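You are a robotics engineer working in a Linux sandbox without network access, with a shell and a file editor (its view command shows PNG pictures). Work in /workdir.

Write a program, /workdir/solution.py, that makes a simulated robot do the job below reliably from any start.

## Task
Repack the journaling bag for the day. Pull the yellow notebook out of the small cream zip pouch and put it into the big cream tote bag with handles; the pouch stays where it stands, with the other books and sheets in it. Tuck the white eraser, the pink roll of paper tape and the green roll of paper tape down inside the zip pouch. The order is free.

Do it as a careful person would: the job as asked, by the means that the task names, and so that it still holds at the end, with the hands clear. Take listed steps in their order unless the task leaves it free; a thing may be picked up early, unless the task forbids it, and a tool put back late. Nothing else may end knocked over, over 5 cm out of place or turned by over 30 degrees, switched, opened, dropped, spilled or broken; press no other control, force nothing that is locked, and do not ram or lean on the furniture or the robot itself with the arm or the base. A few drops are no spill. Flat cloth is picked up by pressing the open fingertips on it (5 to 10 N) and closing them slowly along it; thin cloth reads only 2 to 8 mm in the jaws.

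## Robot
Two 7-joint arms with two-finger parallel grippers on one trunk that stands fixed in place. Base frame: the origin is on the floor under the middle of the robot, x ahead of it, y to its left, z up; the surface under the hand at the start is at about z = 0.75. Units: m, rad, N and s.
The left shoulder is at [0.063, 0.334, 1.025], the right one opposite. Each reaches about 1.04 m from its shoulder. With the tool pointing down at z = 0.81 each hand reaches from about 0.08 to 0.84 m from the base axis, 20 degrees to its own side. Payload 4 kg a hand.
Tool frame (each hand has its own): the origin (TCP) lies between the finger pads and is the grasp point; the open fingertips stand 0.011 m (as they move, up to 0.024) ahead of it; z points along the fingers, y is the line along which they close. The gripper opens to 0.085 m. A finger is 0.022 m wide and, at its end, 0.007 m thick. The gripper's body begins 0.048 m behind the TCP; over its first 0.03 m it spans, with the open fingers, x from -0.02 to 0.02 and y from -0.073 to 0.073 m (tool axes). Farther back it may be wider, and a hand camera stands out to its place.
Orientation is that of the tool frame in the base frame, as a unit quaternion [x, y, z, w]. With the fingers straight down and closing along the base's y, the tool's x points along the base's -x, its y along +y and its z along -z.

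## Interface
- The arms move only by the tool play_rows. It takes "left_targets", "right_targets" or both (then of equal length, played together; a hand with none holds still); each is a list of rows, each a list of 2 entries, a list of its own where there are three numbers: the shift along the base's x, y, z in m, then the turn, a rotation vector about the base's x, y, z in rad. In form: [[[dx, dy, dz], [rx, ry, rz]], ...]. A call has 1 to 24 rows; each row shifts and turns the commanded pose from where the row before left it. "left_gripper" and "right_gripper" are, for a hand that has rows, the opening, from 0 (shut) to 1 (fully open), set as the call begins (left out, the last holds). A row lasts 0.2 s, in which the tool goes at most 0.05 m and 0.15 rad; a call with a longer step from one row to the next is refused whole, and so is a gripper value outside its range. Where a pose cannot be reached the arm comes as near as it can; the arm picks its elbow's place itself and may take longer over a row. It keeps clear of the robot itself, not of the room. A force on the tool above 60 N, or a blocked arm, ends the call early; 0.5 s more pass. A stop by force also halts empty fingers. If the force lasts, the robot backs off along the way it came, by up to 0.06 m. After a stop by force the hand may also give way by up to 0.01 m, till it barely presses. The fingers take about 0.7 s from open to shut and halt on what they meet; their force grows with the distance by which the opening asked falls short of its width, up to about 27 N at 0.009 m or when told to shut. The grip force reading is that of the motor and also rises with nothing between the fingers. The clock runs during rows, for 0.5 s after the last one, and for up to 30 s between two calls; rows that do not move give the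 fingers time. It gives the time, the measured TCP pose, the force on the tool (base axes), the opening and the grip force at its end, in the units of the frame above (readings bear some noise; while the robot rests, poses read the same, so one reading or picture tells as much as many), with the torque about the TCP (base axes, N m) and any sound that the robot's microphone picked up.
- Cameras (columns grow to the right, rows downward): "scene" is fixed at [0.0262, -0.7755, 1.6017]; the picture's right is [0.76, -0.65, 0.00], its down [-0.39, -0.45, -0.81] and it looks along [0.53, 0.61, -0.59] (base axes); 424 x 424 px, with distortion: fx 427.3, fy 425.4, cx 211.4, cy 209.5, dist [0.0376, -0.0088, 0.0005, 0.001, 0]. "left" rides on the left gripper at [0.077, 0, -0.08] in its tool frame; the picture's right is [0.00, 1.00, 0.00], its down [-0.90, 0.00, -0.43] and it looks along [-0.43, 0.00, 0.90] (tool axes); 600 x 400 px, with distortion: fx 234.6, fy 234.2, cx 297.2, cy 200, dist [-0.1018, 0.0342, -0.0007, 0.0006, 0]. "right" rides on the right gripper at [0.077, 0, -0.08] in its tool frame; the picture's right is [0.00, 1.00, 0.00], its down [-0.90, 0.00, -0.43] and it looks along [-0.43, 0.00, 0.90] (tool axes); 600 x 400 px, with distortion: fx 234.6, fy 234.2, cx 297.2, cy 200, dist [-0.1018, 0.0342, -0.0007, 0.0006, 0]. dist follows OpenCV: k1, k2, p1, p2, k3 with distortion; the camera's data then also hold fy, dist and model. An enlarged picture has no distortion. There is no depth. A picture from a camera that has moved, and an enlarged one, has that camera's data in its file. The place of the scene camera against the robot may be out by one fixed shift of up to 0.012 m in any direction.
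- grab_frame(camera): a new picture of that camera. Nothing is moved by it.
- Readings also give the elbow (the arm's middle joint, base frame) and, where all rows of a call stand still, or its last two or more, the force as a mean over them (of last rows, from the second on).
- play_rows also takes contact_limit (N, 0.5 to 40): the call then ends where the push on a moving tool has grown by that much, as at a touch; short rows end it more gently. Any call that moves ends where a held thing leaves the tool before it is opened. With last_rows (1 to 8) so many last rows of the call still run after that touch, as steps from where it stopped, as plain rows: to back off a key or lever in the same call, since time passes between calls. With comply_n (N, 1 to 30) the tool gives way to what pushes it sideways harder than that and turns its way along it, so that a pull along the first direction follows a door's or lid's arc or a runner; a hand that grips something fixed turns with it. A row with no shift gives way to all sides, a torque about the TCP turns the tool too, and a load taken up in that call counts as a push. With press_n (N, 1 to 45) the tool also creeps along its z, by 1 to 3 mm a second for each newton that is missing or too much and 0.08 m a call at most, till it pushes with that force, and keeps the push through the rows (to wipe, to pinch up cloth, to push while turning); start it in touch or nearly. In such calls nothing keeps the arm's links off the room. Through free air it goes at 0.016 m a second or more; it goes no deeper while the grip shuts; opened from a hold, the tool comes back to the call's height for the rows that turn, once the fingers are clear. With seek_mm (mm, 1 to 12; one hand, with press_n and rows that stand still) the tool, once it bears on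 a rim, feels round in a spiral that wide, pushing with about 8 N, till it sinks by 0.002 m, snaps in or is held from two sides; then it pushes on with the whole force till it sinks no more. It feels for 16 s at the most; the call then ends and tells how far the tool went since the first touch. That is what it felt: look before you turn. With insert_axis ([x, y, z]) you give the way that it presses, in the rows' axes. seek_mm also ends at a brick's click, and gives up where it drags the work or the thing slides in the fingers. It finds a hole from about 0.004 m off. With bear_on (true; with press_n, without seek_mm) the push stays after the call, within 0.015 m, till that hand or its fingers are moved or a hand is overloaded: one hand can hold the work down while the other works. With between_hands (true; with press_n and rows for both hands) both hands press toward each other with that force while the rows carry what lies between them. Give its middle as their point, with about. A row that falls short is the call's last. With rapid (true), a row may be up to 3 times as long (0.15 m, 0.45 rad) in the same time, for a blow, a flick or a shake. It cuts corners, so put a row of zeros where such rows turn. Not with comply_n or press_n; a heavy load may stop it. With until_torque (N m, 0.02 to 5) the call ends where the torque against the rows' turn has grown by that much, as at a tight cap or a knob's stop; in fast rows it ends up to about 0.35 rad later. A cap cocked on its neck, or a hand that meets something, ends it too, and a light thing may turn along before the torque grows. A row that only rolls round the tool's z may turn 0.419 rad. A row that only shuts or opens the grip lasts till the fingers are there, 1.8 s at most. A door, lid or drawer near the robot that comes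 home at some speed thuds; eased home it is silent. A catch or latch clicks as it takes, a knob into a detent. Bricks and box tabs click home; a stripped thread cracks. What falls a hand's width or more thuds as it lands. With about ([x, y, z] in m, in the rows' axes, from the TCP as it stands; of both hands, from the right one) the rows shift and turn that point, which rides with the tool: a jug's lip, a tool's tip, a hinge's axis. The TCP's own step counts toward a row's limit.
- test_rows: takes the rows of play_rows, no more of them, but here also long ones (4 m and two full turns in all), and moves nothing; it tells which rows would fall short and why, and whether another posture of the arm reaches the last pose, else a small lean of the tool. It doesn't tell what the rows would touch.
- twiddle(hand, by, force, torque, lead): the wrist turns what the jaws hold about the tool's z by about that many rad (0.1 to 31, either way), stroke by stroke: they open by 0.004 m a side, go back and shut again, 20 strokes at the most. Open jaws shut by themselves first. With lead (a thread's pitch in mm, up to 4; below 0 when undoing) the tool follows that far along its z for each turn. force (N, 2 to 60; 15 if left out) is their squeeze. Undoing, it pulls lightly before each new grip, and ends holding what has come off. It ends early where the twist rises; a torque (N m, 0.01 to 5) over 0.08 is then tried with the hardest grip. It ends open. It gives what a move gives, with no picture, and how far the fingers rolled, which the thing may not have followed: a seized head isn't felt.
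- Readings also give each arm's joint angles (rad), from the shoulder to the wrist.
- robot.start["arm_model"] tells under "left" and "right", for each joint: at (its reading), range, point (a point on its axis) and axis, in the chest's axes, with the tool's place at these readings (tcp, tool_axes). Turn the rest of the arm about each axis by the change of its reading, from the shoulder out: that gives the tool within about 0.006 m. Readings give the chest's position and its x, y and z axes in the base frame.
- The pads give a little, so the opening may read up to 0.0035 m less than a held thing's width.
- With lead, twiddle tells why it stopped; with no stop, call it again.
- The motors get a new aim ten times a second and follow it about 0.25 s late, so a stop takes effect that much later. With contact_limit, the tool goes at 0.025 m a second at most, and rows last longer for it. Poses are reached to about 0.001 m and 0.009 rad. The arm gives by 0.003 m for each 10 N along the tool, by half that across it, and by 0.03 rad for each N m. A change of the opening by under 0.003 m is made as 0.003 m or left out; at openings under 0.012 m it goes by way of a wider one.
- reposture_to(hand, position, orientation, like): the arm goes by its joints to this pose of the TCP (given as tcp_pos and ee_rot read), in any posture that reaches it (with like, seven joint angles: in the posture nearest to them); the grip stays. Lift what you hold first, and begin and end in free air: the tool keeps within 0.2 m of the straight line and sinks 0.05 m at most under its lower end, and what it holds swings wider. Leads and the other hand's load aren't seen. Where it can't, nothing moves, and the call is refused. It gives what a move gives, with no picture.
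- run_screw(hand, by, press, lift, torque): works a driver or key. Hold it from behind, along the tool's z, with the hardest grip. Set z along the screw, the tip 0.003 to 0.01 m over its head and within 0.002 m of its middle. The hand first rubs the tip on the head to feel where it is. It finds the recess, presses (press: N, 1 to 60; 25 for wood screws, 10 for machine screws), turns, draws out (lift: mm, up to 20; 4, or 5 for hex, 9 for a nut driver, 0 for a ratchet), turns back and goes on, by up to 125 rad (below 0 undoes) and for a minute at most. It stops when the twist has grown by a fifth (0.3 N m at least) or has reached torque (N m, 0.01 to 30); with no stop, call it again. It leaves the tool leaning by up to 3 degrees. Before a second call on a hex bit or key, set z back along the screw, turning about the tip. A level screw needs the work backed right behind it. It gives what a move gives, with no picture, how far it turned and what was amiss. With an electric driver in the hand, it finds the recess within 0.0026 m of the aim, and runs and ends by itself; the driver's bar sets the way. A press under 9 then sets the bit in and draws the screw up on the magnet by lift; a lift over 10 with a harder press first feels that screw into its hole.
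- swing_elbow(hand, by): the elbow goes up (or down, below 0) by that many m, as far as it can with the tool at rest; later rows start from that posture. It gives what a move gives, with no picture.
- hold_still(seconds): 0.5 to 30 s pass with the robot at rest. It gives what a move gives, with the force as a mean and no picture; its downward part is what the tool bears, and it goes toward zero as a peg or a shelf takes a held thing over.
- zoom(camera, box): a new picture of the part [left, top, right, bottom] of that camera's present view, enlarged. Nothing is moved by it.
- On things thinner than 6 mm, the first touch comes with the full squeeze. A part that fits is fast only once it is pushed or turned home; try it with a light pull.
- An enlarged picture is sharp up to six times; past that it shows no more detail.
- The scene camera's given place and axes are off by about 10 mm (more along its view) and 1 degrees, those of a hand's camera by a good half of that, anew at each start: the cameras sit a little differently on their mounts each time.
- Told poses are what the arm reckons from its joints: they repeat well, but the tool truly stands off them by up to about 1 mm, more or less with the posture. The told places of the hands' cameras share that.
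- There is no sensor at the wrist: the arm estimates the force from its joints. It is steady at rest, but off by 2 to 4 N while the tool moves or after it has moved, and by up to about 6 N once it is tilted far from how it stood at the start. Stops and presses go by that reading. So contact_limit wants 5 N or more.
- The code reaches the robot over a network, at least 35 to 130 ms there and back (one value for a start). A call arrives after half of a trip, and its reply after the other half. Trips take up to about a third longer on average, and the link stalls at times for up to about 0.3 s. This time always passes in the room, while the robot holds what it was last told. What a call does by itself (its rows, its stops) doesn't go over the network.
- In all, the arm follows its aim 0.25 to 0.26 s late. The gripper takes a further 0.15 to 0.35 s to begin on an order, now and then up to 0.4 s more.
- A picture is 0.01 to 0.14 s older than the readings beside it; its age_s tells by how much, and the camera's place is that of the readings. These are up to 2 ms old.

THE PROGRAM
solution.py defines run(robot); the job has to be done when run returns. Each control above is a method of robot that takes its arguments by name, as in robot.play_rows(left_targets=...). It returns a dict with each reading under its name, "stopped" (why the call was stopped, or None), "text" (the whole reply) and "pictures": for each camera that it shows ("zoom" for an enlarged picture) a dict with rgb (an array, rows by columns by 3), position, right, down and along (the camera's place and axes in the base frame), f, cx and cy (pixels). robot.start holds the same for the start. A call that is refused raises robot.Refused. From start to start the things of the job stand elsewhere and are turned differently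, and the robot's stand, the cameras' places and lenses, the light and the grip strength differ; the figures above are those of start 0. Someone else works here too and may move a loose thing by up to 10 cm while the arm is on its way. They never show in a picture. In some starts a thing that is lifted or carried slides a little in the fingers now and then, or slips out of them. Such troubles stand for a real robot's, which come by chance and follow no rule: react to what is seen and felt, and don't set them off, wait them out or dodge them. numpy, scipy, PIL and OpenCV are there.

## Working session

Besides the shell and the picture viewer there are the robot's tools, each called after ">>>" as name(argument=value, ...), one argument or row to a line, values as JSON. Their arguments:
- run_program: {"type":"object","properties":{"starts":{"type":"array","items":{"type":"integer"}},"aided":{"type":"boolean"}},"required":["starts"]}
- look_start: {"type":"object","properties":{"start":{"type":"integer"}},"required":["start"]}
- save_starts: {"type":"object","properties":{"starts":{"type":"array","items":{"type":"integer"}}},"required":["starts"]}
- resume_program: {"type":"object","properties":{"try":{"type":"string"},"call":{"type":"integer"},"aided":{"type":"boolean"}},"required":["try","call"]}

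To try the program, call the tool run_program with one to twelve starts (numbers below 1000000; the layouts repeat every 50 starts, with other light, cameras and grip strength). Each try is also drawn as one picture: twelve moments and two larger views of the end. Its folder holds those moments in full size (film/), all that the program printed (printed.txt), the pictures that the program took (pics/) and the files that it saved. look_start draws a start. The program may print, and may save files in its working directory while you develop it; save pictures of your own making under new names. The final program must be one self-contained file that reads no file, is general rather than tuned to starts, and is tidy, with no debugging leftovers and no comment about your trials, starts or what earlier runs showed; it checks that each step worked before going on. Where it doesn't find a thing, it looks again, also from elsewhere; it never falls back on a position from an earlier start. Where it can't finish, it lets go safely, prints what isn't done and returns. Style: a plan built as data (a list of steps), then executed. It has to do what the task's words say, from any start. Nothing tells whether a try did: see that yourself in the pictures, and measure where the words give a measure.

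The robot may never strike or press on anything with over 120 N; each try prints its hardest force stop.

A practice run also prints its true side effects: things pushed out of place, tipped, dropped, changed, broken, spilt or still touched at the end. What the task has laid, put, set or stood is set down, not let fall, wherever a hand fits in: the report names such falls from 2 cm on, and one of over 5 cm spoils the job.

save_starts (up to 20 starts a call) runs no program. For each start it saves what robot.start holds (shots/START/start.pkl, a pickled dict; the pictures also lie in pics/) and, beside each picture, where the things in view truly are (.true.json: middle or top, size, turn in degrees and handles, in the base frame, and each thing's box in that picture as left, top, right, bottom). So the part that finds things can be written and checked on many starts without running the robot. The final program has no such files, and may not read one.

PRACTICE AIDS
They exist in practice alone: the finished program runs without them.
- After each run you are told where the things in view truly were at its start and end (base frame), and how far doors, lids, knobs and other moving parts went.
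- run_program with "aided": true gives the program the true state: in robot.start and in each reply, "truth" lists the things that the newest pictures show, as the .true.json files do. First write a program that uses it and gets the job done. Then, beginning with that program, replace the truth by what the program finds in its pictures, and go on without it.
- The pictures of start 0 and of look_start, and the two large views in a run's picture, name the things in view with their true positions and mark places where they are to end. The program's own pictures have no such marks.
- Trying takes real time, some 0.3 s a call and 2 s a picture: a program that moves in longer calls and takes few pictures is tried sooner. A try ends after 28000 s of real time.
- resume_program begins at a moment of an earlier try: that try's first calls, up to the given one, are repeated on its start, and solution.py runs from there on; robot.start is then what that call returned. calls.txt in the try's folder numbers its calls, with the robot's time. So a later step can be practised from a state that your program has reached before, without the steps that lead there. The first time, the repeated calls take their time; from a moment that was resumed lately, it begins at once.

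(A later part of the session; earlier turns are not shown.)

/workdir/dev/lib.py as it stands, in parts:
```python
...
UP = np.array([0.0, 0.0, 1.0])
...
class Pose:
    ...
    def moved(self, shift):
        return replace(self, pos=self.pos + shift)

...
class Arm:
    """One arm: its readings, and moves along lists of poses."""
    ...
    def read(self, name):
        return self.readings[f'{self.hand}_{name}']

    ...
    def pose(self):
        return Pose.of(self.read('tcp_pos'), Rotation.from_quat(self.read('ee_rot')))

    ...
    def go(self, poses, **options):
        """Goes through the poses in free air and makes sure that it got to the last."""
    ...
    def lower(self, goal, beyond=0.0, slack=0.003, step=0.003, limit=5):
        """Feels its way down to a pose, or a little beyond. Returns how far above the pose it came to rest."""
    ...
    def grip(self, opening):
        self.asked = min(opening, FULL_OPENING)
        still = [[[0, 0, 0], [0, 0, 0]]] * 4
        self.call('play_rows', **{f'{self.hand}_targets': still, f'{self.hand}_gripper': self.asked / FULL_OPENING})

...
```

>>> resume_program(
  try="038_start316",
  call=41,
  aided=true,
)

```text
start 316: the program ran to its end; ended at 124 s after 11 calls; force stops 0; side effects: grey notebook was pushed out of place; memo book was pushed out of place; sticker album was pushed out of place; pouch slider was pushed out of place; pouch was pushed out of place; sticker sheet was pushed out of place; picture: runs/039_start316/film.png
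truly, at the start (base frame, m): yellow notebook middle [0.677, -0.356, 0.808], turned 82.0 degrees; canvas tote bag middle [0.968, -0.176, 0.834]; eraser middle [0.469, -0.354, 0.756], turned -53.0 degrees; canvas zip pouch middle [0.671, -0.355, 0.808]; washi tape roll middle [0.493, -0.193, 0.757], turned -125.0 degrees; washi tape roll middle [0.315, 0.085, 0.757], turned -47.0 degrees
truly, at the end (base frame, m): yellow notebook middle [0.666, -0.354, 0.782], turned -96.0 degrees; canvas tote bag middle [0.968, -0.176, 0.834]; eraser middle [0.469, -0.354, 0.756], turned -53.0 degrees; canvas zip pouch middle [0.683, -0.277, 0.77]; washi tape roll middle [0.493, -0.193, 0.757], turned -125.0 degrees; washi tape roll middle [0.315, 0.085, 0.757], turned -47.0 degrees; yellow notebook cover middle [0.665, -0.357, 0.789], turned to -0.0 degrees (shut 0.0, open 180.0); kraft card middle [0.683, -0.276, 0.786], its own corners [[0.629, -0.323, 0.786], [0.717, -0.339, 0.786], [0.738, -0.229, 0.786], [0.649, -0.213, 0.786]], 100% lying open; sticker sheet middle [0.679, -0.275, 0.786], its own corners [[0.612, -0.319, 0.786], [0.726, -0.34, 0.785], [0.747, -0.231, 0.785], [0.633, -0.21, 0.785]], 100% lying open; sticker sheet middle [0.679, -0.277, 0.785], its own corners [[0.609, -0.319, 0.785], [0.729, -0.341, 0.785], [0.749, -0.235, 0.785], [0.629, -0.213, 0.785]], 100% lying open; grey notebook middle [0.682, -0.28, 0.777], turned 80.0 degrees; white memo book middle [0.685, -0.284, 0.762], turned 83.0 degrees; white memo book cover middle [0.685, -0.283, 0.756], turned to -0.0 degrees (shut 0.0, open 180.0); black sticker album middle [0.685, -0.279, 0.754], turned 83.0 degrees; black sticker album cover middle [0.685, -0.278, 0.751], turned to 0.4 degrees (shut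 0.0, open 180.0); key ring middle [0.79, -0.247, 0.777], turned to 13.2 degrees (shut 0.0, open 120.0)
truly, parts that move: yellow notebook cover turns from 0 (shut) to 180 (open) degrees: 0 at the start, 0 to 0 on the way, -0 at the end; zip pull turns from 0 (shut) to 25 (open) degrees: -5.7 at the start, -5.7 to 25 on the way, 25 at the end; lobster clasp turns from 0 (shut) to 110 (open) degrees: -1.8 at the start, -16.8 to -1.8 on the way, -16.6 at the end; flowered planner strap turns from 0 (shut) to 90 (open) degrees: -0 at the start, -0 to -0 on the way, -0 at the end; flowered planner cover turns from 0 (shut) to 180 (open) degrees: 0 at the start, 0 to 0 on the way, 0 at the end; black journal cover turns from 0 (shut) to 180 (open) degrees: 1 at the start, 1 to 1 on the way, 1 at the end; key ring turns from 0 (shut) to 120 (open) degrees: -29.2 at the start, -29.2 to 13.4 on the way, 13.2 at the end; grey notebook cover turns from 0 (shut) to 180 (open) degrees: 0 at the start, 0 to 0 on the way, -0 at the end
[0.668, -0.353, 0.9849] [0.5, -1.2, 1.9] 0.0137
start None
    {'name': 'yellow notebook', 'centre': [0.669, -0.353, 0.911], 'yaw': -97.0, 'tilt': 88, 'foot_top_z': [0.854, 0.969]}
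    {'name': 'canvas zip pouch', 'centre': [0.672, -0.355, 0.808], 'corners': [[0.759, -0.335, 0.75], [0.592, -0.313, 0.751], [0.583, -0.376, 0.751], [0.751, -0.399, 0.75]], 'top_z': 0.878}
opened None
    {'name': 'yellow notebook', 'centre': [0.666, -0.354, 0.782], 'yaw': -96.0, 'tilt': 33, 'foot_top_z': [0.747, 0.818]}
    {'name': 'canvas zip pouch', 'centre': [0.683, -0.277, 0.77], 'corners': [[0.796, -0.23, 0.757], [0.584, -0.195, 0.767], [0.592, -0.321, 0.763], [0.755, -0.349, 0.771]], 'top_z': 0.802}
    {'name': 'grey notebook', 'centre': [0.682, -0.28, 0.777], 'yaw': 80.0, 'tilt': 180, 'foot_top_z': [0.769, 0.785]}
    {'name': 'white memo book', 'centre': [0.685, -0.283, 0.762], 'yaw': 83.0, 'tilt': 180, 'foot_top_z': [0.757, 0.768]}
later None
    {'name': 'yellow notebook', 'centre': [0.666, -0.354, 0.782], 'yaw': -96.0, 'tilt': 33, 'foot_top_z': [0.747, 0.818]}
    {'name': 'canvas zip pouch', 'centre': [0.683, -0.277, 0.77], 'corners': [[0.796, -0.23, 0.757], [0.584, -0.195, 0.767], [0.593, -0.321, 0.763], [0.755, -0.349, 0.771]], 'top_z': 0.802}
    {'name': 'grey notebook', 'centre': [0.682, -0.28, 0.777], 'yaw': 80.0, 'tilt': 180, 'foot_top_z': [0.769, 0.785]}
    {'name': 'white memo book', 'centre': [0.685, -0.284, 0.762], 'yaw': 83.0, 'tilt': 180, 'foot_top_z': [0.757, 0.768]}
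later None
    {'name': 'yellow notebook', 'centre': [0.666, -0.354, 0.782], 'yaw': -96.0, 'tilt': 33, 'foot_top_z': [0.747, 0.818]}
    {'name': 'canvas zip pouch', 'centre': [0.683, -0.277, 0.77], 'corners': [[0.796, -0.23, 0.757], [0.584, -0.195, 0.767], [0.593, -0.321, 0.763], [0.755, -0.349, 0.771]], 'top_z': 0.802}
    {'name': 'grey notebook', 'centre': [0.682, -0.28, 0.777], 'yaw': 80.0, 'tilt': 180, 'foot_top_z': [0.769, 0.785]}
    {'name': 'white memo book', 'centre': [0.685, -0.284, 0.762], 'yaw': 83.0, 'tilt': 180, 'foot_top_z': [0.757, 0.768]}
```

View /workdir/runs/039_start316/seq.png

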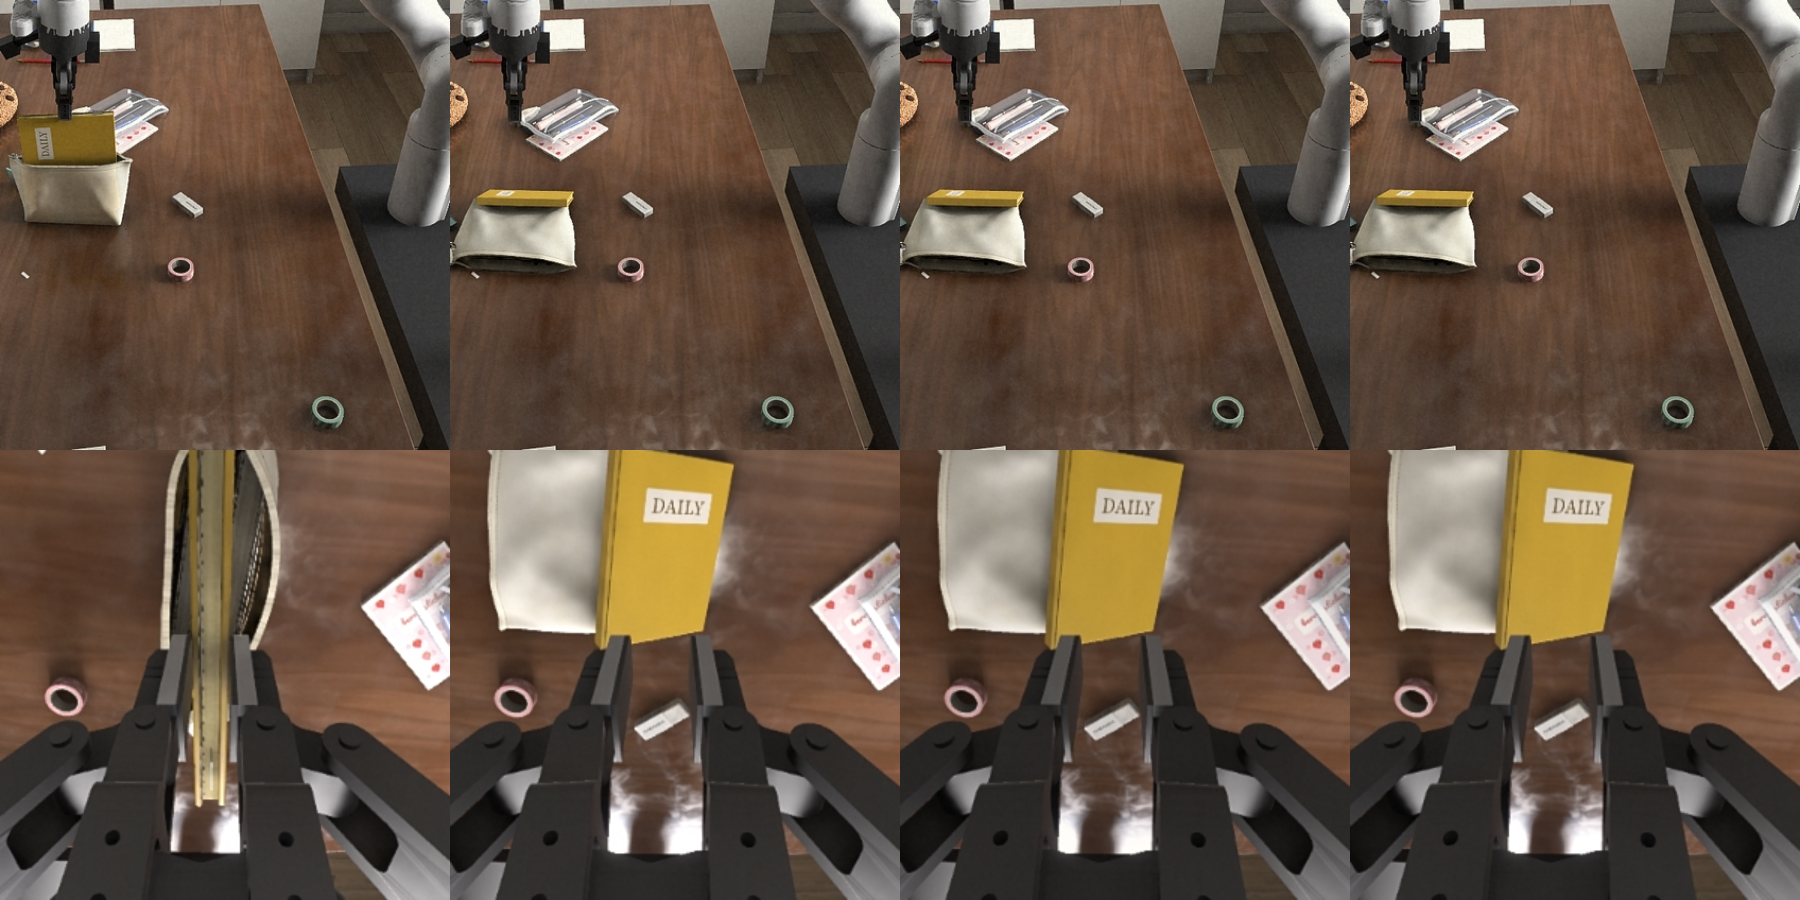

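```bash
cd /workdir/dev; cat > x9.py <<'EOF'

def run(robot):
    ims = []
    def snap(tag, r0):
        r = robot.grab_frame(camera='right'); ims.append(cv2.resize(r['pictures']['right']['rgb'][100:400,200:400], (300, 450)))
        print(tag, r0.get('time'), r0['right_tcp_pos'], r0['right_grip_width'], r0['right_wrist_force'])
        for t in r.get('truth') or []:
            if t['name'] in ('yellow notebook', 'white memo book', 'grey notebook', 'yellow notebook cover'): print('   ', {k: v for k, v in t.items() if k in ('name', 'centre', 'tilt', 'foot_top_z', 'pivot', 'handles')})
    snap('start', robot.start)
    still = [[[0, 0, 0], [0, 0, 0]]]
    for w in (0.0145, 0.0176, 0.0207):
        snap(w, robot.play_rows(right_targets=still * 4, right_gripper=w / 0.085))
        snap(w, robot.hold_still(seconds=1.5))
    cv2.imwrite('seq.png', np.hstack(ims)[..., ::-1])
EOF
cat lib.py x9.py > ../solution.py
```

```text
(no output)
```

>>> resume_program(
  try="038_start316",
  call=41,
  aided=true,
)

```text
start 316: the program ran to its end; ended at 130 s after 13 calls; force stops 0; side effects: none; picture: runs/040_start316/film.png
truly, at the start (base frame, m): yellow notebook middle [0.677, -0.356, 0.808], turned 82.0 degrees; canvas tote bag middle [0.968, -0.176, 0.834]; eraser middle [0.469, -0.354, 0.756], turned -53.0 degrees; canvas zip pouch middle [0.671, -0.355, 0.808]; washi tape roll middle [0.493, -0.193, 0.757], turned -125.0 degrees; washi tape roll middle [0.315, 0.085, 0.757], turned -47.0 degrees
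truly, at the end (base frame, m): yellow notebook middle [0.669, -0.355, 0.911], turned -97.0 degrees; canvas tote bag middle [0.968, -0.176, 0.834]; eraser middle [0.469, -0.354, 0.756], turned -53.0 degrees; canvas zip pouch middle [0.671, -0.355, 0.808]; washi tape roll middle [0.493, -0.193, 0.757], turned -125.0 degrees; washi tape roll middle [0.315, 0.085, 0.757], turned -47.0 degrees; yellow notebook cover middle [0.669, -0.348, 0.911], turned to -0.0 degrees (shut 0.0, open 180.0); pouch zip slider middle [0.764, -0.365, 0.875], turned 165.0 degrees; zip pull middle [0.76, -0.375, 0.869], turned to 25.0 degrees (shut 0.0, open 25.0); key ring middle [0.76, -0.386, 0.854], turned to -26.0 degrees (shut 0.0, open 120.0); kraft card middle [0.666, -0.381, 0.807], its own corners [[0.621, -0.377, 0.751], [0.711, -0.389, 0.751], [0.711, -0.384, 0.863], [0.622, -0.372, 0.863]], 12% lying open; sticker sheet middle [0.663, -0.379, 0.807], its own corners [[0.605, -0.373, 0.751], [0.72, -0.389, 0.751], [0.72, -0.384, 0.862], [0.606, -0.369, 0.862]], 10% lying open; sticker sheet middle [0.663, -0.378, 0.805], its own corners [[0.602, -0.371, 0.751], [0.723, -0.387, 0.751], [0.724, -0.384, 0.859], [0.603, -0.368, 0.859]], 11% lying open; white memo book cover middle [0.68, -0.334, 0.804], turned to -0.0 degrees (shut 0.0, open 180.0); white memo book middle [0.679, -0.34, 0.803], turned -97.0 degrees; grey notebook middle [0.671, -0.37, 0.802], turned 85.0 degrees
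truly, parts that move: yellow notebook cover turns from 0 (shut) to 180 (open) degrees: -0 at the start, -0 to -0 on the way, -0 at the end; zip pull turns from 0 (shut) to 25 (open) degrees: 25 at the start, 25 to 25 on the way, 25 at the end; key ring turns from 0 (shut) to 120 (open) degrees: -29.2 at the start, -29.2 to -26 on the way, -26 at the end; grey notebook cover turns from 0 (shut) to 180 (open) degrees: 0 at the start, 0 to 0 on the way, 0 at the end; lobster clasp turns from 0 (shut) to 110 (open) degrees: -16.6 at the start, -16.6 to -15 on the way, -15 at the end; white memo book cover turns from 0 (shut) to 180 (open) degrees: -0 at the start, -0 to -0 on the way, -0 at the end
.353, 0.911], 'tilt': 88, 'foot_top_z': [0.854, 0.969]}
    {'name': 'yellow notebook cover', 'centre': [0.669, -0.346, 0.911], 'handles': [[0.669, -0.348, 0.961]], 'pivot': [0.669, -0.344, 0.858]}
0.0145 122.2 [0.6683, -0.3529, 0.9845] 0.0149 [0.4, -0.5, 1.2]
    {'name': 'yellow notebook', 'centre': [0.669, -0.353, 0.911], 'tilt': 88, 'foot_top_z': [0.854, 0.969]}
    {'name': 'yellow notebook cover', 'centre': [0.669, -0.346, 0.911], 'handles': [[0.669, -0.348, 0.961]], 'pivot': [0.669, -0.344, 0.858]}
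0.0176 123.7 [0.6683, -0.3529, 0.9845] 0.018 [0.4, -0.5, 0.8]
    {'name': 'yellow notebook', 'centre': [0.669, -0.355, 0.911], 'tilt': 88, 'foot_top_z': [0.854, 0.969]}
    {'name': 'yellow notebook cover', 'centre': [0.669, -0.348, 0.911], 'handles': [[0.668, -0.35, 0.961]], 'pivot': [0.669, -0.346, 0.858]}
    {'name': 'white memo book', 'centre': [0.679, -0.34, 0.803], 'tilt': 89, 'foot_top_z': [0.751, 0.855]}
0.0176 126.0 [0.6683, -0.3529, 0.9845] 0.018 [0.4, -0.5, 0.8]
    {'name': 'yellow notebook', 'centre': [0.669, -0.355, 0.911], 'tilt': 88, 'foot_top_z': [0.854, 0.969]}
    {'name': 'yellow notebook cover', 'centre': [0.669, -0.348, 0.911], 'handles': [[0.668, -0.35, 0.961]], 'pivot': [0.669, -0.346, 0.858]}
    {'name': 'white memo book', 'centre': [0.679, -0.34, 0.803], 'tilt': 89, 'foot_top_z': [0.751, 0.855]}
    {'name': 'grey notebook', 'centre': [0.671, -0.37, 0.802], 'tilt': 91, 'foot_top_z': [0.751, 0.854]}
0.0207 127.6 [0.6683, -0.3529, 0.9845] 0.0209 [0.3, -0.5, 0.7]
    {'name': 'yellow notebook', 'centre': [0.669, -0.355, 0.911], 'tilt': 88, 'foot_top_z': [0.854, 0.969]}
    {'name': 'yellow notebook cover', 'centre': [0.669, -0.348, 0.911], 'handles': [[0.668, -0.35, 0.961]], 'pivot': [0.669, -0.346, 0.858]}
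    {'name': 'white memo book', 'centre': [0.679, -0.34, 0.803], 'tilt': 89, 'foot_top_z': [0.751, 0.855]}
    {'name': 'grey notebook', 'centre': [0.671, -0.37, 0.802], 'tilt': 91, 'foot_top_z': [0.751, 0.854]}
0.0207 129.9 [0.6683, -0.3529, 0.9846] 0.0209 [0.3, -0.5, 0.7]
    {'name': 'yellow notebook', 'centre': [0.669, -0.355, 0.911], 'tilt': 88, 'foot_top_z': [0.854, 0.969]}
    {'name': 'yellow notebook cover', 'centre': [0.669, -0.348, 0.911], 'handles': [[0.668, -0.35, 0.961]], 'pivot': [0.669, -0.346, 0.858]}
    {'name': 'white memo book', 'centre': [0.679, -0.34, 0.803], 'tilt': 89, 'foot_top_z': [0.751, 0.855]}
    {'name': 'grey notebook', 'centre': [0.671, -0.37, 0.802], 'tilt': 91, 'foot_top_z': [0.751, 0.854]}
```

View /workdir/runs/040_start316/seq.png

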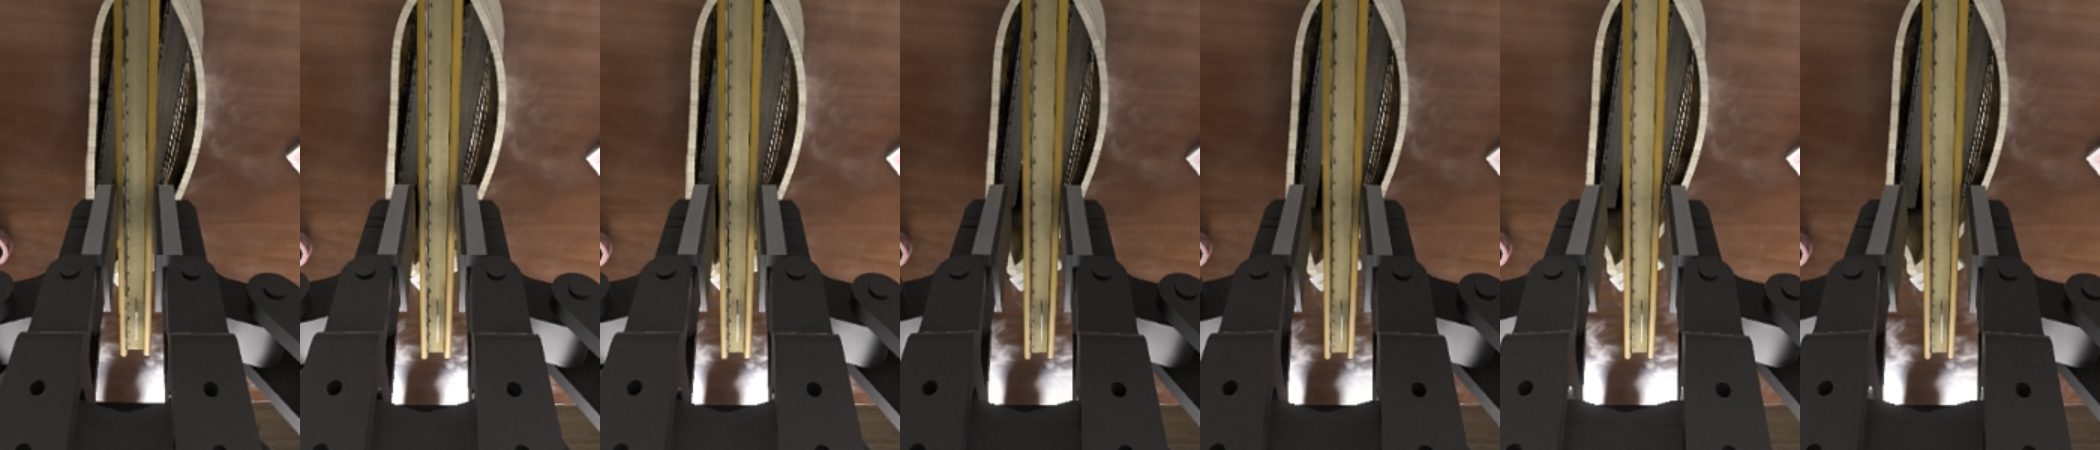

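```bash
cd /workdir/dev; cat > x9.py <<'EOF'

def run(robot):
    arm = Arm(robot, 'right', dict(robot.start))
    def snap(tag):
        r = robot.grab_frame(camera='right')
        print(tag, arm.pose.pos, arm.opening, arm.read('wrist_force'), [{k: v for k, v in t.items() if k in ('centre', 'tilt', 'foot_top_z')} for t in r.get('truth') if t['name'] in ('yellow notebook', 'canvas zip pouch')])
    goal = arm.pose.moved(-UP * 0.0203)
    arm.grip(0.016); snap('open')
    print(arm.lower(goal, step=0.005)); snap('down')
    arm.grip(0); snap('shut')
    arm.go([arm.pose.moved(UP * 0.035)], step=0.012); snap('up')
    arm.go([arm.pose.moved(-UP * 0.03)], step=0.012)
EOF
cat lib.py x9.py > ../solution.py
```

```text
(no output)
```

>>> resume_program(
  try="038_start316",
  call=41,
  aided=true,
)

```text
start 316: the program ran to its end; ended at 126 s after 9 calls; force stops 0; side effects: grey notebook was pushed out of place; memo book was pushed out of place; sticker album was pushed out of place; pouch slider was pushed out of place; pouch was pushed out of place; sticker sheet was pushed out of place; picture: runs/041_start316/film.png
truly, at the start (base frame, m): yellow notebook middle [0.677, -0.356, 0.808], turned 82.0 degrees; canvas tote bag middle [0.968, -0.176, 0.834]; eraser middle [0.469, -0.354, 0.756], turned -53.0 degrees; canvas zip pouch middle [0.671, -0.355, 0.808]; washi tape roll middle [0.493, -0.193, 0.757], turned -125.0 degrees; washi tape roll middle [0.315, 0.085, 0.757], turned -47.0 degrees
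truly, at the end (base frame, m): yellow notebook middle [0.677, -0.344, 0.792], turned -98.0 degrees; canvas tote bag middle [0.968, -0.176, 0.834]; eraser middle [0.469, -0.354, 0.756], turned -53.0 degrees; canvas zip pouch middle [0.681, -0.293, 0.77]; washi tape roll middle [0.493, -0.193, 0.757], turned -125.0 degrees; washi tape roll middle [0.315, 0.085, 0.757], turned -47.0 degrees; yellow notebook cover middle [0.678, -0.343, 0.799], turned to -0.0 degrees (shut 0.0, open 180.0); grey notebook middle [0.68, -0.301, 0.777], turned 81.0 degrees; white memo book middle [0.684, -0.288, 0.763], turned 82.0 degrees; key ring middle [0.779, -0.267, 0.787], turned to 5.5 degrees (shut 0.0, open 120.0); lobster clasp middle [0.781, -0.288, 0.776], turned to 7.0 degrees (shut 0.0, open 110.0); jump ring middle [0.79, -0.327, 0.768], turned to 18.7 degrees (shut 0.0, open 110.0); zip pull middle [0.781, -0.251, 0.786], turned to 21.0 degrees (shut 0.0, open 25.0); swivel eye middle [0.782, -0.302, 0.766], turned to -6.4 degrees (shut 0.0, open 175.0); chain link middle [0.784, -0.313, 0.765], turned to -46.5 degrees (shut 0.0, open 110.0); acrylic charm middle [0.795, -0.369, 0.76], turned to -65.6 degrees (shut 0.0, open 120.0)
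truly, parts that move: yellow notebook cover turns from 0 (shut) to 180 (open) degrees: -0 at the start, -0 to -0 on the way, -0 at the end; zip pull turns from 0 (shut) to 25 (open) degrees: 25 at the start, 21 to 25 on the way, 21 at the end; key ring turns from 0 (shut) to 120 (open) degrees: -29.2 at the start, -29.2 to 5.5 on the way, 5.5 at the end; grey notebook cover turns from 0 (shut) to 180 (open) degrees: 0 at the start, 0 to 0 on the way, -0 at the end; lobster clasp turns from 0 (shut) to 110 (open) degrees: -16.6 at the start, -16.6 to 7 on the way, 7 at the end; white memo book cover turns from 0 (shut) to 180 (open) degrees: -0 at the start, -0 to -0 on the way, -0 at the end; jump ring turns from 0 (shut) to 110 (open) degrees: 18.7 at the start, 18.7 to 18.7 on the way, 18.7 at the end; swivel eye turns from 0 (shut) to 175 (open) degrees: -6.4 at the start, -6.4 to -6.4 on the way, -6.4 at the end
open [ 0.6675 -0.3528  0.9848] 0.0161 [1.0, -1.2, 1.4] [{'centre': [0.677, -0.344, 0.792], 'tilt': 1, 'foot_top_z': [0.785, 0.799]}, {'centre': [0.681, -0.293, 0.77]}]
0.0
down [ 0.6679 -0.3528  0.9646] 0.0156 [-0.7, -1.1, 2.4] [{'centre': [0.677, -0.344, 0.792], 'tilt': 1, 'foot_top_z': [0.785, 0.799]}, {'centre': [0.681, -0.293, 0.77]}]
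shut [ 0.668  -0.3528  0.9649] 0.0 [-0.7, -1.1, 2.3] [{'centre': [0.677, -0.344, 0.792], 'tilt': 1, 'foot_top_z': [0.785, 0.799]}, {'centre': [0.681, -0.293, 0.77]}]
up [ 0.6682 -0.3529  0.9996] 0.0 [0.3, -1.3, 1.3] [{'centre': [0.677, -0.344, 0.792], 'tilt': 1, 'foot_top_z': [0.785, 0.799]}, {'centre': [0.681, -0.293, 0.77]}]
```

```bash
cd /workdir/dev; cat > x9.py <<'EOF'

def run(robot):
    arm = Arm(robot, 'right', dict(robot.start)); ims = []
    def snap(tag):
        r = robot.grab_frame(camera='right'); ims.append(r['pictures']['right']['rgb'][:, 150:450])
        print(tag, r['pictures']['right'].get('age_s'), [{k: v for k, v in t.items() if k in ('centre', 'tilt')} for t in r.get('truth') if t['name'] in ('yellow notebook', 'canvas zip pouch')])
    r = robot.play_rows(right_targets=[[[0, 0, -0.0002], [0, 0, 0]]], right_gripper=0.016 / 0.085)
    print(r['text'][:700])
    for i in range(6): snap(i)
    cv2.imwrite('seq.png', np.hstack(ims)[..., ::-1])
EOF
cat lib.py x9.py > ../solution.py
```

```text
(no output)
```

>>> resume_program(
  try="038_start316",
  call=41,
  aided=true,
)

```text
start 316: the program ran to its end; ended at 120 s after 7 calls; force stops 0; side effects: grey notebook was pushed out of place; memo book was pushed out of place; sticker album was pushed out of place; pouch slider was pushed out of place; pouch was pushed out of place; sticker sheet was pushed out of place; picture: runs/042_start316/film.png
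truly, at the start (base frame, m): yellow notebook middle [0.677, -0.356, 0.808], turned 82.0 degrees; canvas tote bag middle [0.968, -0.176, 0.834]; eraser middle [0.469, -0.354, 0.756], turned -53.0 degrees; canvas zip pouch middle [0.671, -0.355, 0.808]; washi tape roll middle [0.493, -0.193, 0.757], turned -125.0 degrees; washi tape roll middle [0.315, 0.085, 0.757], turned -47.0 degrees
truly, at the end (base frame, m): yellow notebook middle [0.677, -0.344, 0.792], turned -98.0 degrees; canvas tote bag middle [0.968, -0.176, 0.834]; eraser middle [0.469, -0.354, 0.756], turned -53.0 degrees; canvas zip pouch middle [0.681, -0.293, 0.77]; washi tape roll middle [0.493, -0.193, 0.757], turned -125.0 degrees; washi tape roll middle [0.315, 0.085, 0.757], turned -47.0 degrees; yellow notebook cover middle [0.678, -0.343, 0.799], turned to -0.0 degrees (shut 0.0, open 180.0); grey notebook middle [0.68, -0.301, 0.777], turned 81.0 degrees; white memo book middle [0.684, -0.288, 0.763], turned 82.0 degrees; key ring middle [0.779, -0.267, 0.787], turned to 5.5 degrees (shut 0.0, open 120.0); lobster clasp middle [0.781, -0.288, 0.776], turned to 7.0 degrees (shut 0.0, open 110.0); jump ring middle [0.79, -0.327, 0.768], turned to 18.7 degrees (shut 0.0, open 110.0); zip pull middle [0.781, -0.251, 0.786], turned to 21.0 degrees (shut 0.0, open 25.0); swivel eye middle [0.782, -0.302, 0.766], turned to -6.4 degrees (shut 0.0, open 175.0); chain link middle [0.784, -0.313, 0.765], turned to -46.5 degrees (shut 0.0, open 110.0); acrylic charm middle [0.795, -0.369, 0.76], turned to -65.6 degrees (shut 0.0, open 120.0)
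truly, parts that move: yellow notebook cover turns from 0 (shut) to 180 (open) degrees: -0 at the start, -0 to -0 on the way, -0 at the end; zip pull turns from 0 (shut) to 25 (open) degrees: 25 at the start, 21 to 25 on the way, 21 at the end; key ring turns from 0 (shut) to 120 (open) degrees: -29.2 at the start, -29.2 to 5.5 on the way, 5.5 at the end; grey notebook cover turns from 0 (shut) to 180 (open) degrees: 0 at the start, 0 to 0 on the way, -0 at the end; lobster clasp turns from 0 (shut) to 110 (open) degrees: -16.6 at the start, -16.6 to 7 on the way, 7 at the end; white memo book cover turns from 0 (shut) to 180 (open) degrees: -0 at the start, -0 to -0 on the way, -0 at the end; jump ring turns from 0 (shut) to 110 (open) degrees: 18.7 at the start, 18.7 to 18.7 on the way, 18.7 at the end; swivel eye turns from 0 (shut) to 175 (open) degrees: -6.4 at the start, -6.4 to -6.4 on the way, -6.4 at the end
time: 119.1
left_tcp_pos: [0.3499, 0.48, 1.1999]
left_ee_rot: [0.972, 0.196, 0.128, -0.024]
left_wrist_force: [-0.8, 1.1, -2.8]
left_wrist_torque: [-0.09, -0.37, 0.01]
left_grip_width: 0.0852
left_grasp_force: 0.2
left_joint angles: [-0.654, -0.147, -0.112, 1.531, -0.056, 1.497, 0.141]
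left_elbow: [0.007, 0.296, 1.4408]
right_tcp_pos: [0.6674, -0.3531, 0.984]
right_ee_rot: [0.999, 0.012, 0.044, 0.002]
right_wrist_force: [1.0, -1.2, 1.9]
right_wrist_torque: [0.11, 0.21, -0.06]
right_grip_width: 0.0156
right_grasp_force: 0.0
right_joint angles: [-0.098, 0.707, -0.122, 1.04, 0.086, 1.312, 0.012]
right_elbow: [0.3309, -0.3622, 1.345]
right joints allow a turn about the tool's z of: [3.491, -3.49
0 0.032 [{'centre': [0.677, -0.344, 0.792], 'tilt': 1}, {'centre': [0.681, -0.293, 0.77]}]
1 0.035 [{'centre': [0.677, -0.344, 0.792], 'tilt': 1}, {'centre': [0.681, -0.293, 0.77]}]
2 0.041 [{'centre': [0.677, -0.344, 0.792], 'tilt': 1}, {'centre': [0.681, -0.293, 0.77]}]
3 0.035 [{'centre': [0.677, -0.344, 0.792], 'tilt': 1}, {'centre': [0.681, -0.293, 0.77]}]
4 0.041 [{'centre': [0.677, -0.344, 0.792], 'tilt': 1}, {'centre': [0.681, -0.293, 0.77]}]
5 0.024 [{'centre': [0.677, -0.344, 0.792], 'tilt': 1}, {'centre': [0.681, -0.293, 0.77]}]
```

View /workdir/runs/042_start316/seq.png

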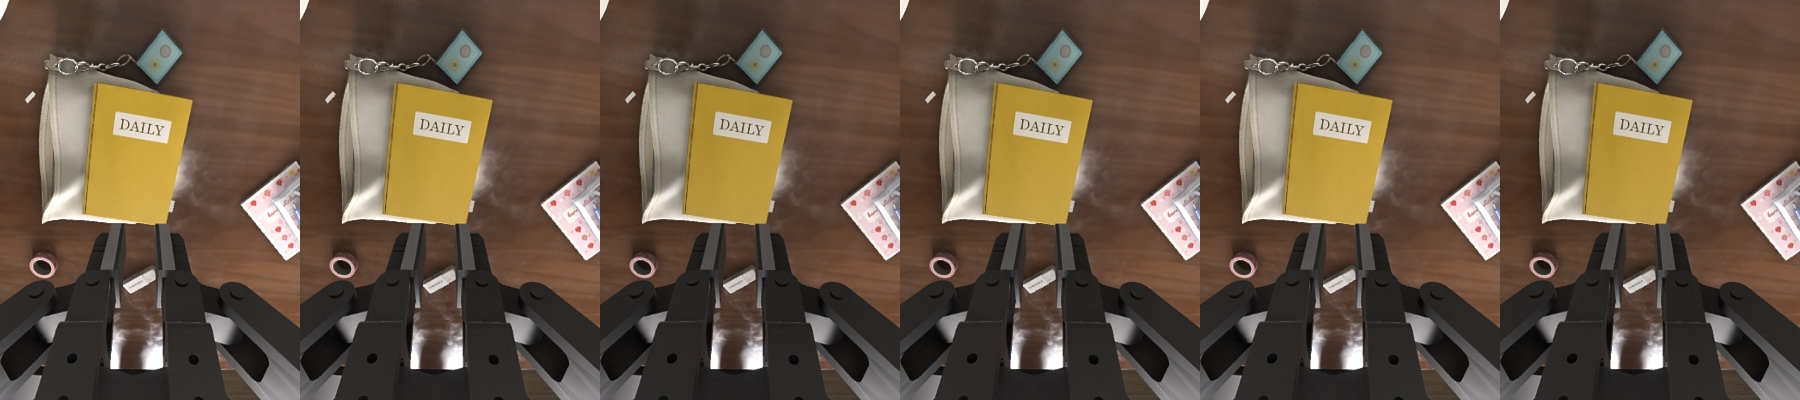

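```bash
cd /workdir/dev; cat > x9.py <<'EOF'

def run(robot):
    arm = Arm(robot, 'right', dict(robot.start))
    def snap(tag):
        r = robot.grab_frame(camera='right')
        print(tag, arm.pose.pos, arm.opening, arm.read('grasp_force'), arm.read('wrist_force'), [{k: v for k, v in t.items() if k in ('centre', 'tilt', 'pivot')} for t in r.get('truth') if t['name'] in ('yellow notebook', 'yellow notebook cover', 'canvas zip pouch')])
    goal = arm.pose.moved(-UP * 0.0203)
    arm.grip(arm.opening + 0.0008); snap('open')
    print(arm.lower(goal, step=0.005)); snap('down')
    arm.grip(0); snap('shut')
    arm.go([arm.pose.moved(UP * 0.035)], step=0.012); snap('up')
    arm.go([arm.pose.moved(-UP * 0.03)], step=0.012)
EOF
cat lib.py x9.py > ../solution.py
```

```text
(no output)
```

>>> resume_program(
  try="038_start316",
  call=41,
  aided=true,
)

```text
start 316: the program ran to its end; ended at 126 s after 9 calls; force stops 0; side effects: yellow notebook is still touched; yellow notebook cover is still touched; picture: runs/043_start316/film.png
truly, at the start (base frame, m): yellow notebook middle [0.677, -0.356, 0.808], turned 82.0 degrees; canvas tote bag middle [0.968, -0.176, 0.834]; eraser middle [0.469, -0.354, 0.756], turned -53.0 degrees; canvas zip pouch middle [0.671, -0.355, 0.808]; washi tape roll middle [0.493, -0.193, 0.757], turned -125.0 degrees; washi tape roll middle [0.315, 0.085, 0.757], turned -47.0 degrees
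truly, at the end (base frame, m): yellow notebook middle [0.669, -0.354, 0.917], turned -171.0 degrees; canvas tote bag middle [0.968, -0.176, 0.834]; eraser middle [0.469, -0.354, 0.756], turned -53.0 degrees; canvas zip pouch middle [0.671, -0.354, 0.807]; washi tape roll middle [0.493, -0.193, 0.757], turned -125.0 degrees; washi tape roll middle [0.315, 0.085, 0.757], turned -47.0 degrees; yellow notebook cover middle [0.669, -0.348, 0.916], turned to -0.0 degrees (shut 0.0, open 180.0); pouch zip slider middle [0.764, -0.359, 0.868], turned 169.0 degrees; zip pull middle [0.761, -0.371, 0.864], turned to 25.0 degrees (shut 0.0, open 25.0); key ring middle [0.761, -0.382, 0.85], turned to -16.5 degrees (shut 0.0, open 120.0); kraft card middle [0.666, -0.38, 0.807], its own corners [[0.621, -0.377, 0.751], [0.711, -0.389, 0.751], [0.712, -0.381, 0.863], [0.623, -0.369, 0.863]], 17% lying open; sticker sheet middle [0.663, -0.377, 0.807], its own corners [[0.605, -0.373, 0.751], [0.72, -0.389, 0.751], [0.721, -0.38, 0.862], [0.606, -0.366, 0.862]], 14% lying open; sticker sheet middle [0.663, -0.376, 0.805], its own corners [[0.602, -0.371, 0.751], [0.723, -0.387, 0.751], [0.724, -0.38, 0.859], [0.603, -0.365, 0.859]], 14% lying open; grey notebook cover middle [0.672, -0.359, 0.803], turned to 0.1 degrees (shut 0.0, open 180.0); grey notebook middle [0.671, -0.367, 0.803], turned 83.0 degrees; white memo book middle [0.679, -0.339, 0.803], turned -97.0 degrees
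truly, parts that move: yellow notebook cover turns from 0 (shut) to 180 (open) degrees: -0 at the start, -0 to -0 on the way, -0 at the end; zip pull turns from 0 (shut) to 25 (open) degrees: 25 at the start, 25 to 25 on the way, 25 at the end; key ring turns from 0 (shut) to 120 (open) degrees: -29.2 at the start, -29.2 to -16.5 on the way, -16.5 at the end; grey notebook cover turns from 0 (shut) to 180 (open) degrees: 0 at the start, 0 to 0.1 on the way, 0.1 at the end; lobster clasp turns from 0 (shut) to 110 (open) degrees: -16.6 at the start, -16.6 to -14.4 on the way, -14.4 at the end; white memo book cover turns from 0 (shut) to 180 (open) degrees: -0 at the start, -0 to -0 on the way, -0 at the end
open [ 0.6683 -0.3528  0.9845] 0.0149 0.0 [0.7, -0.6, 1.6] [{'centre': [0.669, -0.353, 0.911], 'tilt': 88}, {'centre': [0.671, -0.355, 0.808]}, {'centre': [0.669, -0.346, 0.911], 'pivot': [0.669, -0.344, 0.858]}]
-0.00029999999999996696
down [ 0.6673 -0.3529  0.9643] 0.0149 0.1 [0.8, -1.5, 2.9] [{'centre': [0.669, -0.353, 0.912], 'tilt': 88}, {'centre': [0.671, -0.355, 0.808]}, {'centre': [0.669, -0.346, 0.911], 'pivot': [0.669, -0.344, 0.858]}]
shut [ 0.6672 -0.3529  0.9646] 0.0137 28.9 [0.8, -1.3, 3.2] [{'centre': [0.669, -0.354, 0.912], 'tilt': 90}, {'centre': [0.671, -0.355, 0.808]}, {'centre': [0.669, -0.347, 0.91], 'pivot': [0.669, -0.347, 0.858]}]
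up [ 0.6674 -0.3529  0.9997] 0.0137 28.5 [0.7, -1.0, 0.2] [{'centre': [0.669, -0.354, 0.946], 'tilt': 90}, {'centre': [0.671, -0.355, 0.808]}, {'centre': [0.669, -0.348, 0.945], 'pivot': [0.669, -0.347, 0.892]}]
```

```bash
cd /workdir/runs; grep -H "book: second" 03[4-8]*/log.txt | python -c "
import sys,re,numpy as np
A=[]
for l in sys.stdin:
    m=re.findall(r'\[([^]]*)\]',l)
    if len(m)==2: A.append([float(x) for g in m for x in g.split()])
A=np.array(A); f=A[:,2:]; s=A[:,:2]+f
c,n=np.cos(np.radians(-7.8)),np.sin(np.radians(-7.8)); R=np.array([[c,-n],[n,c]])
for name,v in(('first',f),('second',s),('mean',(f+s)/2)):
    v=v@R; print(name,len(v),'mean',v.mean(0).round(2),'sd',v.std(0).round(2),'range across',v[:,1].min().round(1),v[:,1].max().round(1),'along',v[:,0].min().round(1),v[:,0].max().round(1))
"; grep -B3 -A12 "does not stand upright" 038_start320/log.txt | cut -c1-180; grep -h "  gap" 038*/log.txt | awk '{printf "%s ", $6}'
```

```text
first 38 mean [-0.54  1.93] sd [1.27 0.99] range across -0.4 4.3 along -4.8 2.6
second 38 mean [-0.79  1.81] sd [1.37 0.89] range across -0.6 4.2 along -3.8 2.1
mean 38 mean [-0.66  1.87] sd [1.05 0.92] range across -0.5 4.2 along -2.8 1.8
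 263.4   gap centre 2.9 width 15.6 yaw 352.0
 268.3   inserted depth 9.9 pitch 5 w 61.9 [-0.4, -1.3, 1.0]
 270.3   inserted depth 10.6 pitch -18 w 61.9 [0.1, 0.2, 0.3]
 270.3   TROUBLE in tuck Trouble('it does not stand upright between the books') w 61.9 [670.3 -58.2 879.7] [ 0.   1.  -0.7  1.   0.3  1.1 -2.2]
 270.3 recover
 271.6 set_down
 282.9   lower 0.6 [-0.9, 1.6, 2.6]
 288.2 park
 294.5   unwind right True [-0.7 -0.1 -0.2  1.5 -0.1  1.5  0.2]
 295.9 take eraser
 295.9 approach eraser
 295.9   grasp right head 319 pitch 50 side -1 width 22 tilt 40 shift 0 cost 0.59
 305.7   look 21 approach right w 46.0 
 305.7   spot eraser at [492.2 165.2]  score 0.97 moved [0.6 1.5] err [-0.8  0.2]
 305.7   grasp right head 319 pitch 50 side -1 width 22 tilt 40 shift 0 cost 0.59
 309.0   lower -0.3 [0.8, -0.9, -0.8]
16.8 17.6 17.6 14.4 16.4 16.8 14.0 16.0 16.4 15.6 15.2 15.6 16.8 17.2 17.2 13.6 14.4 15.6 15.2 15.2 15.6 18.0 16.8 11.2 18.4 14.8 16.8 17.2 14.0 14.8 16.4 
```

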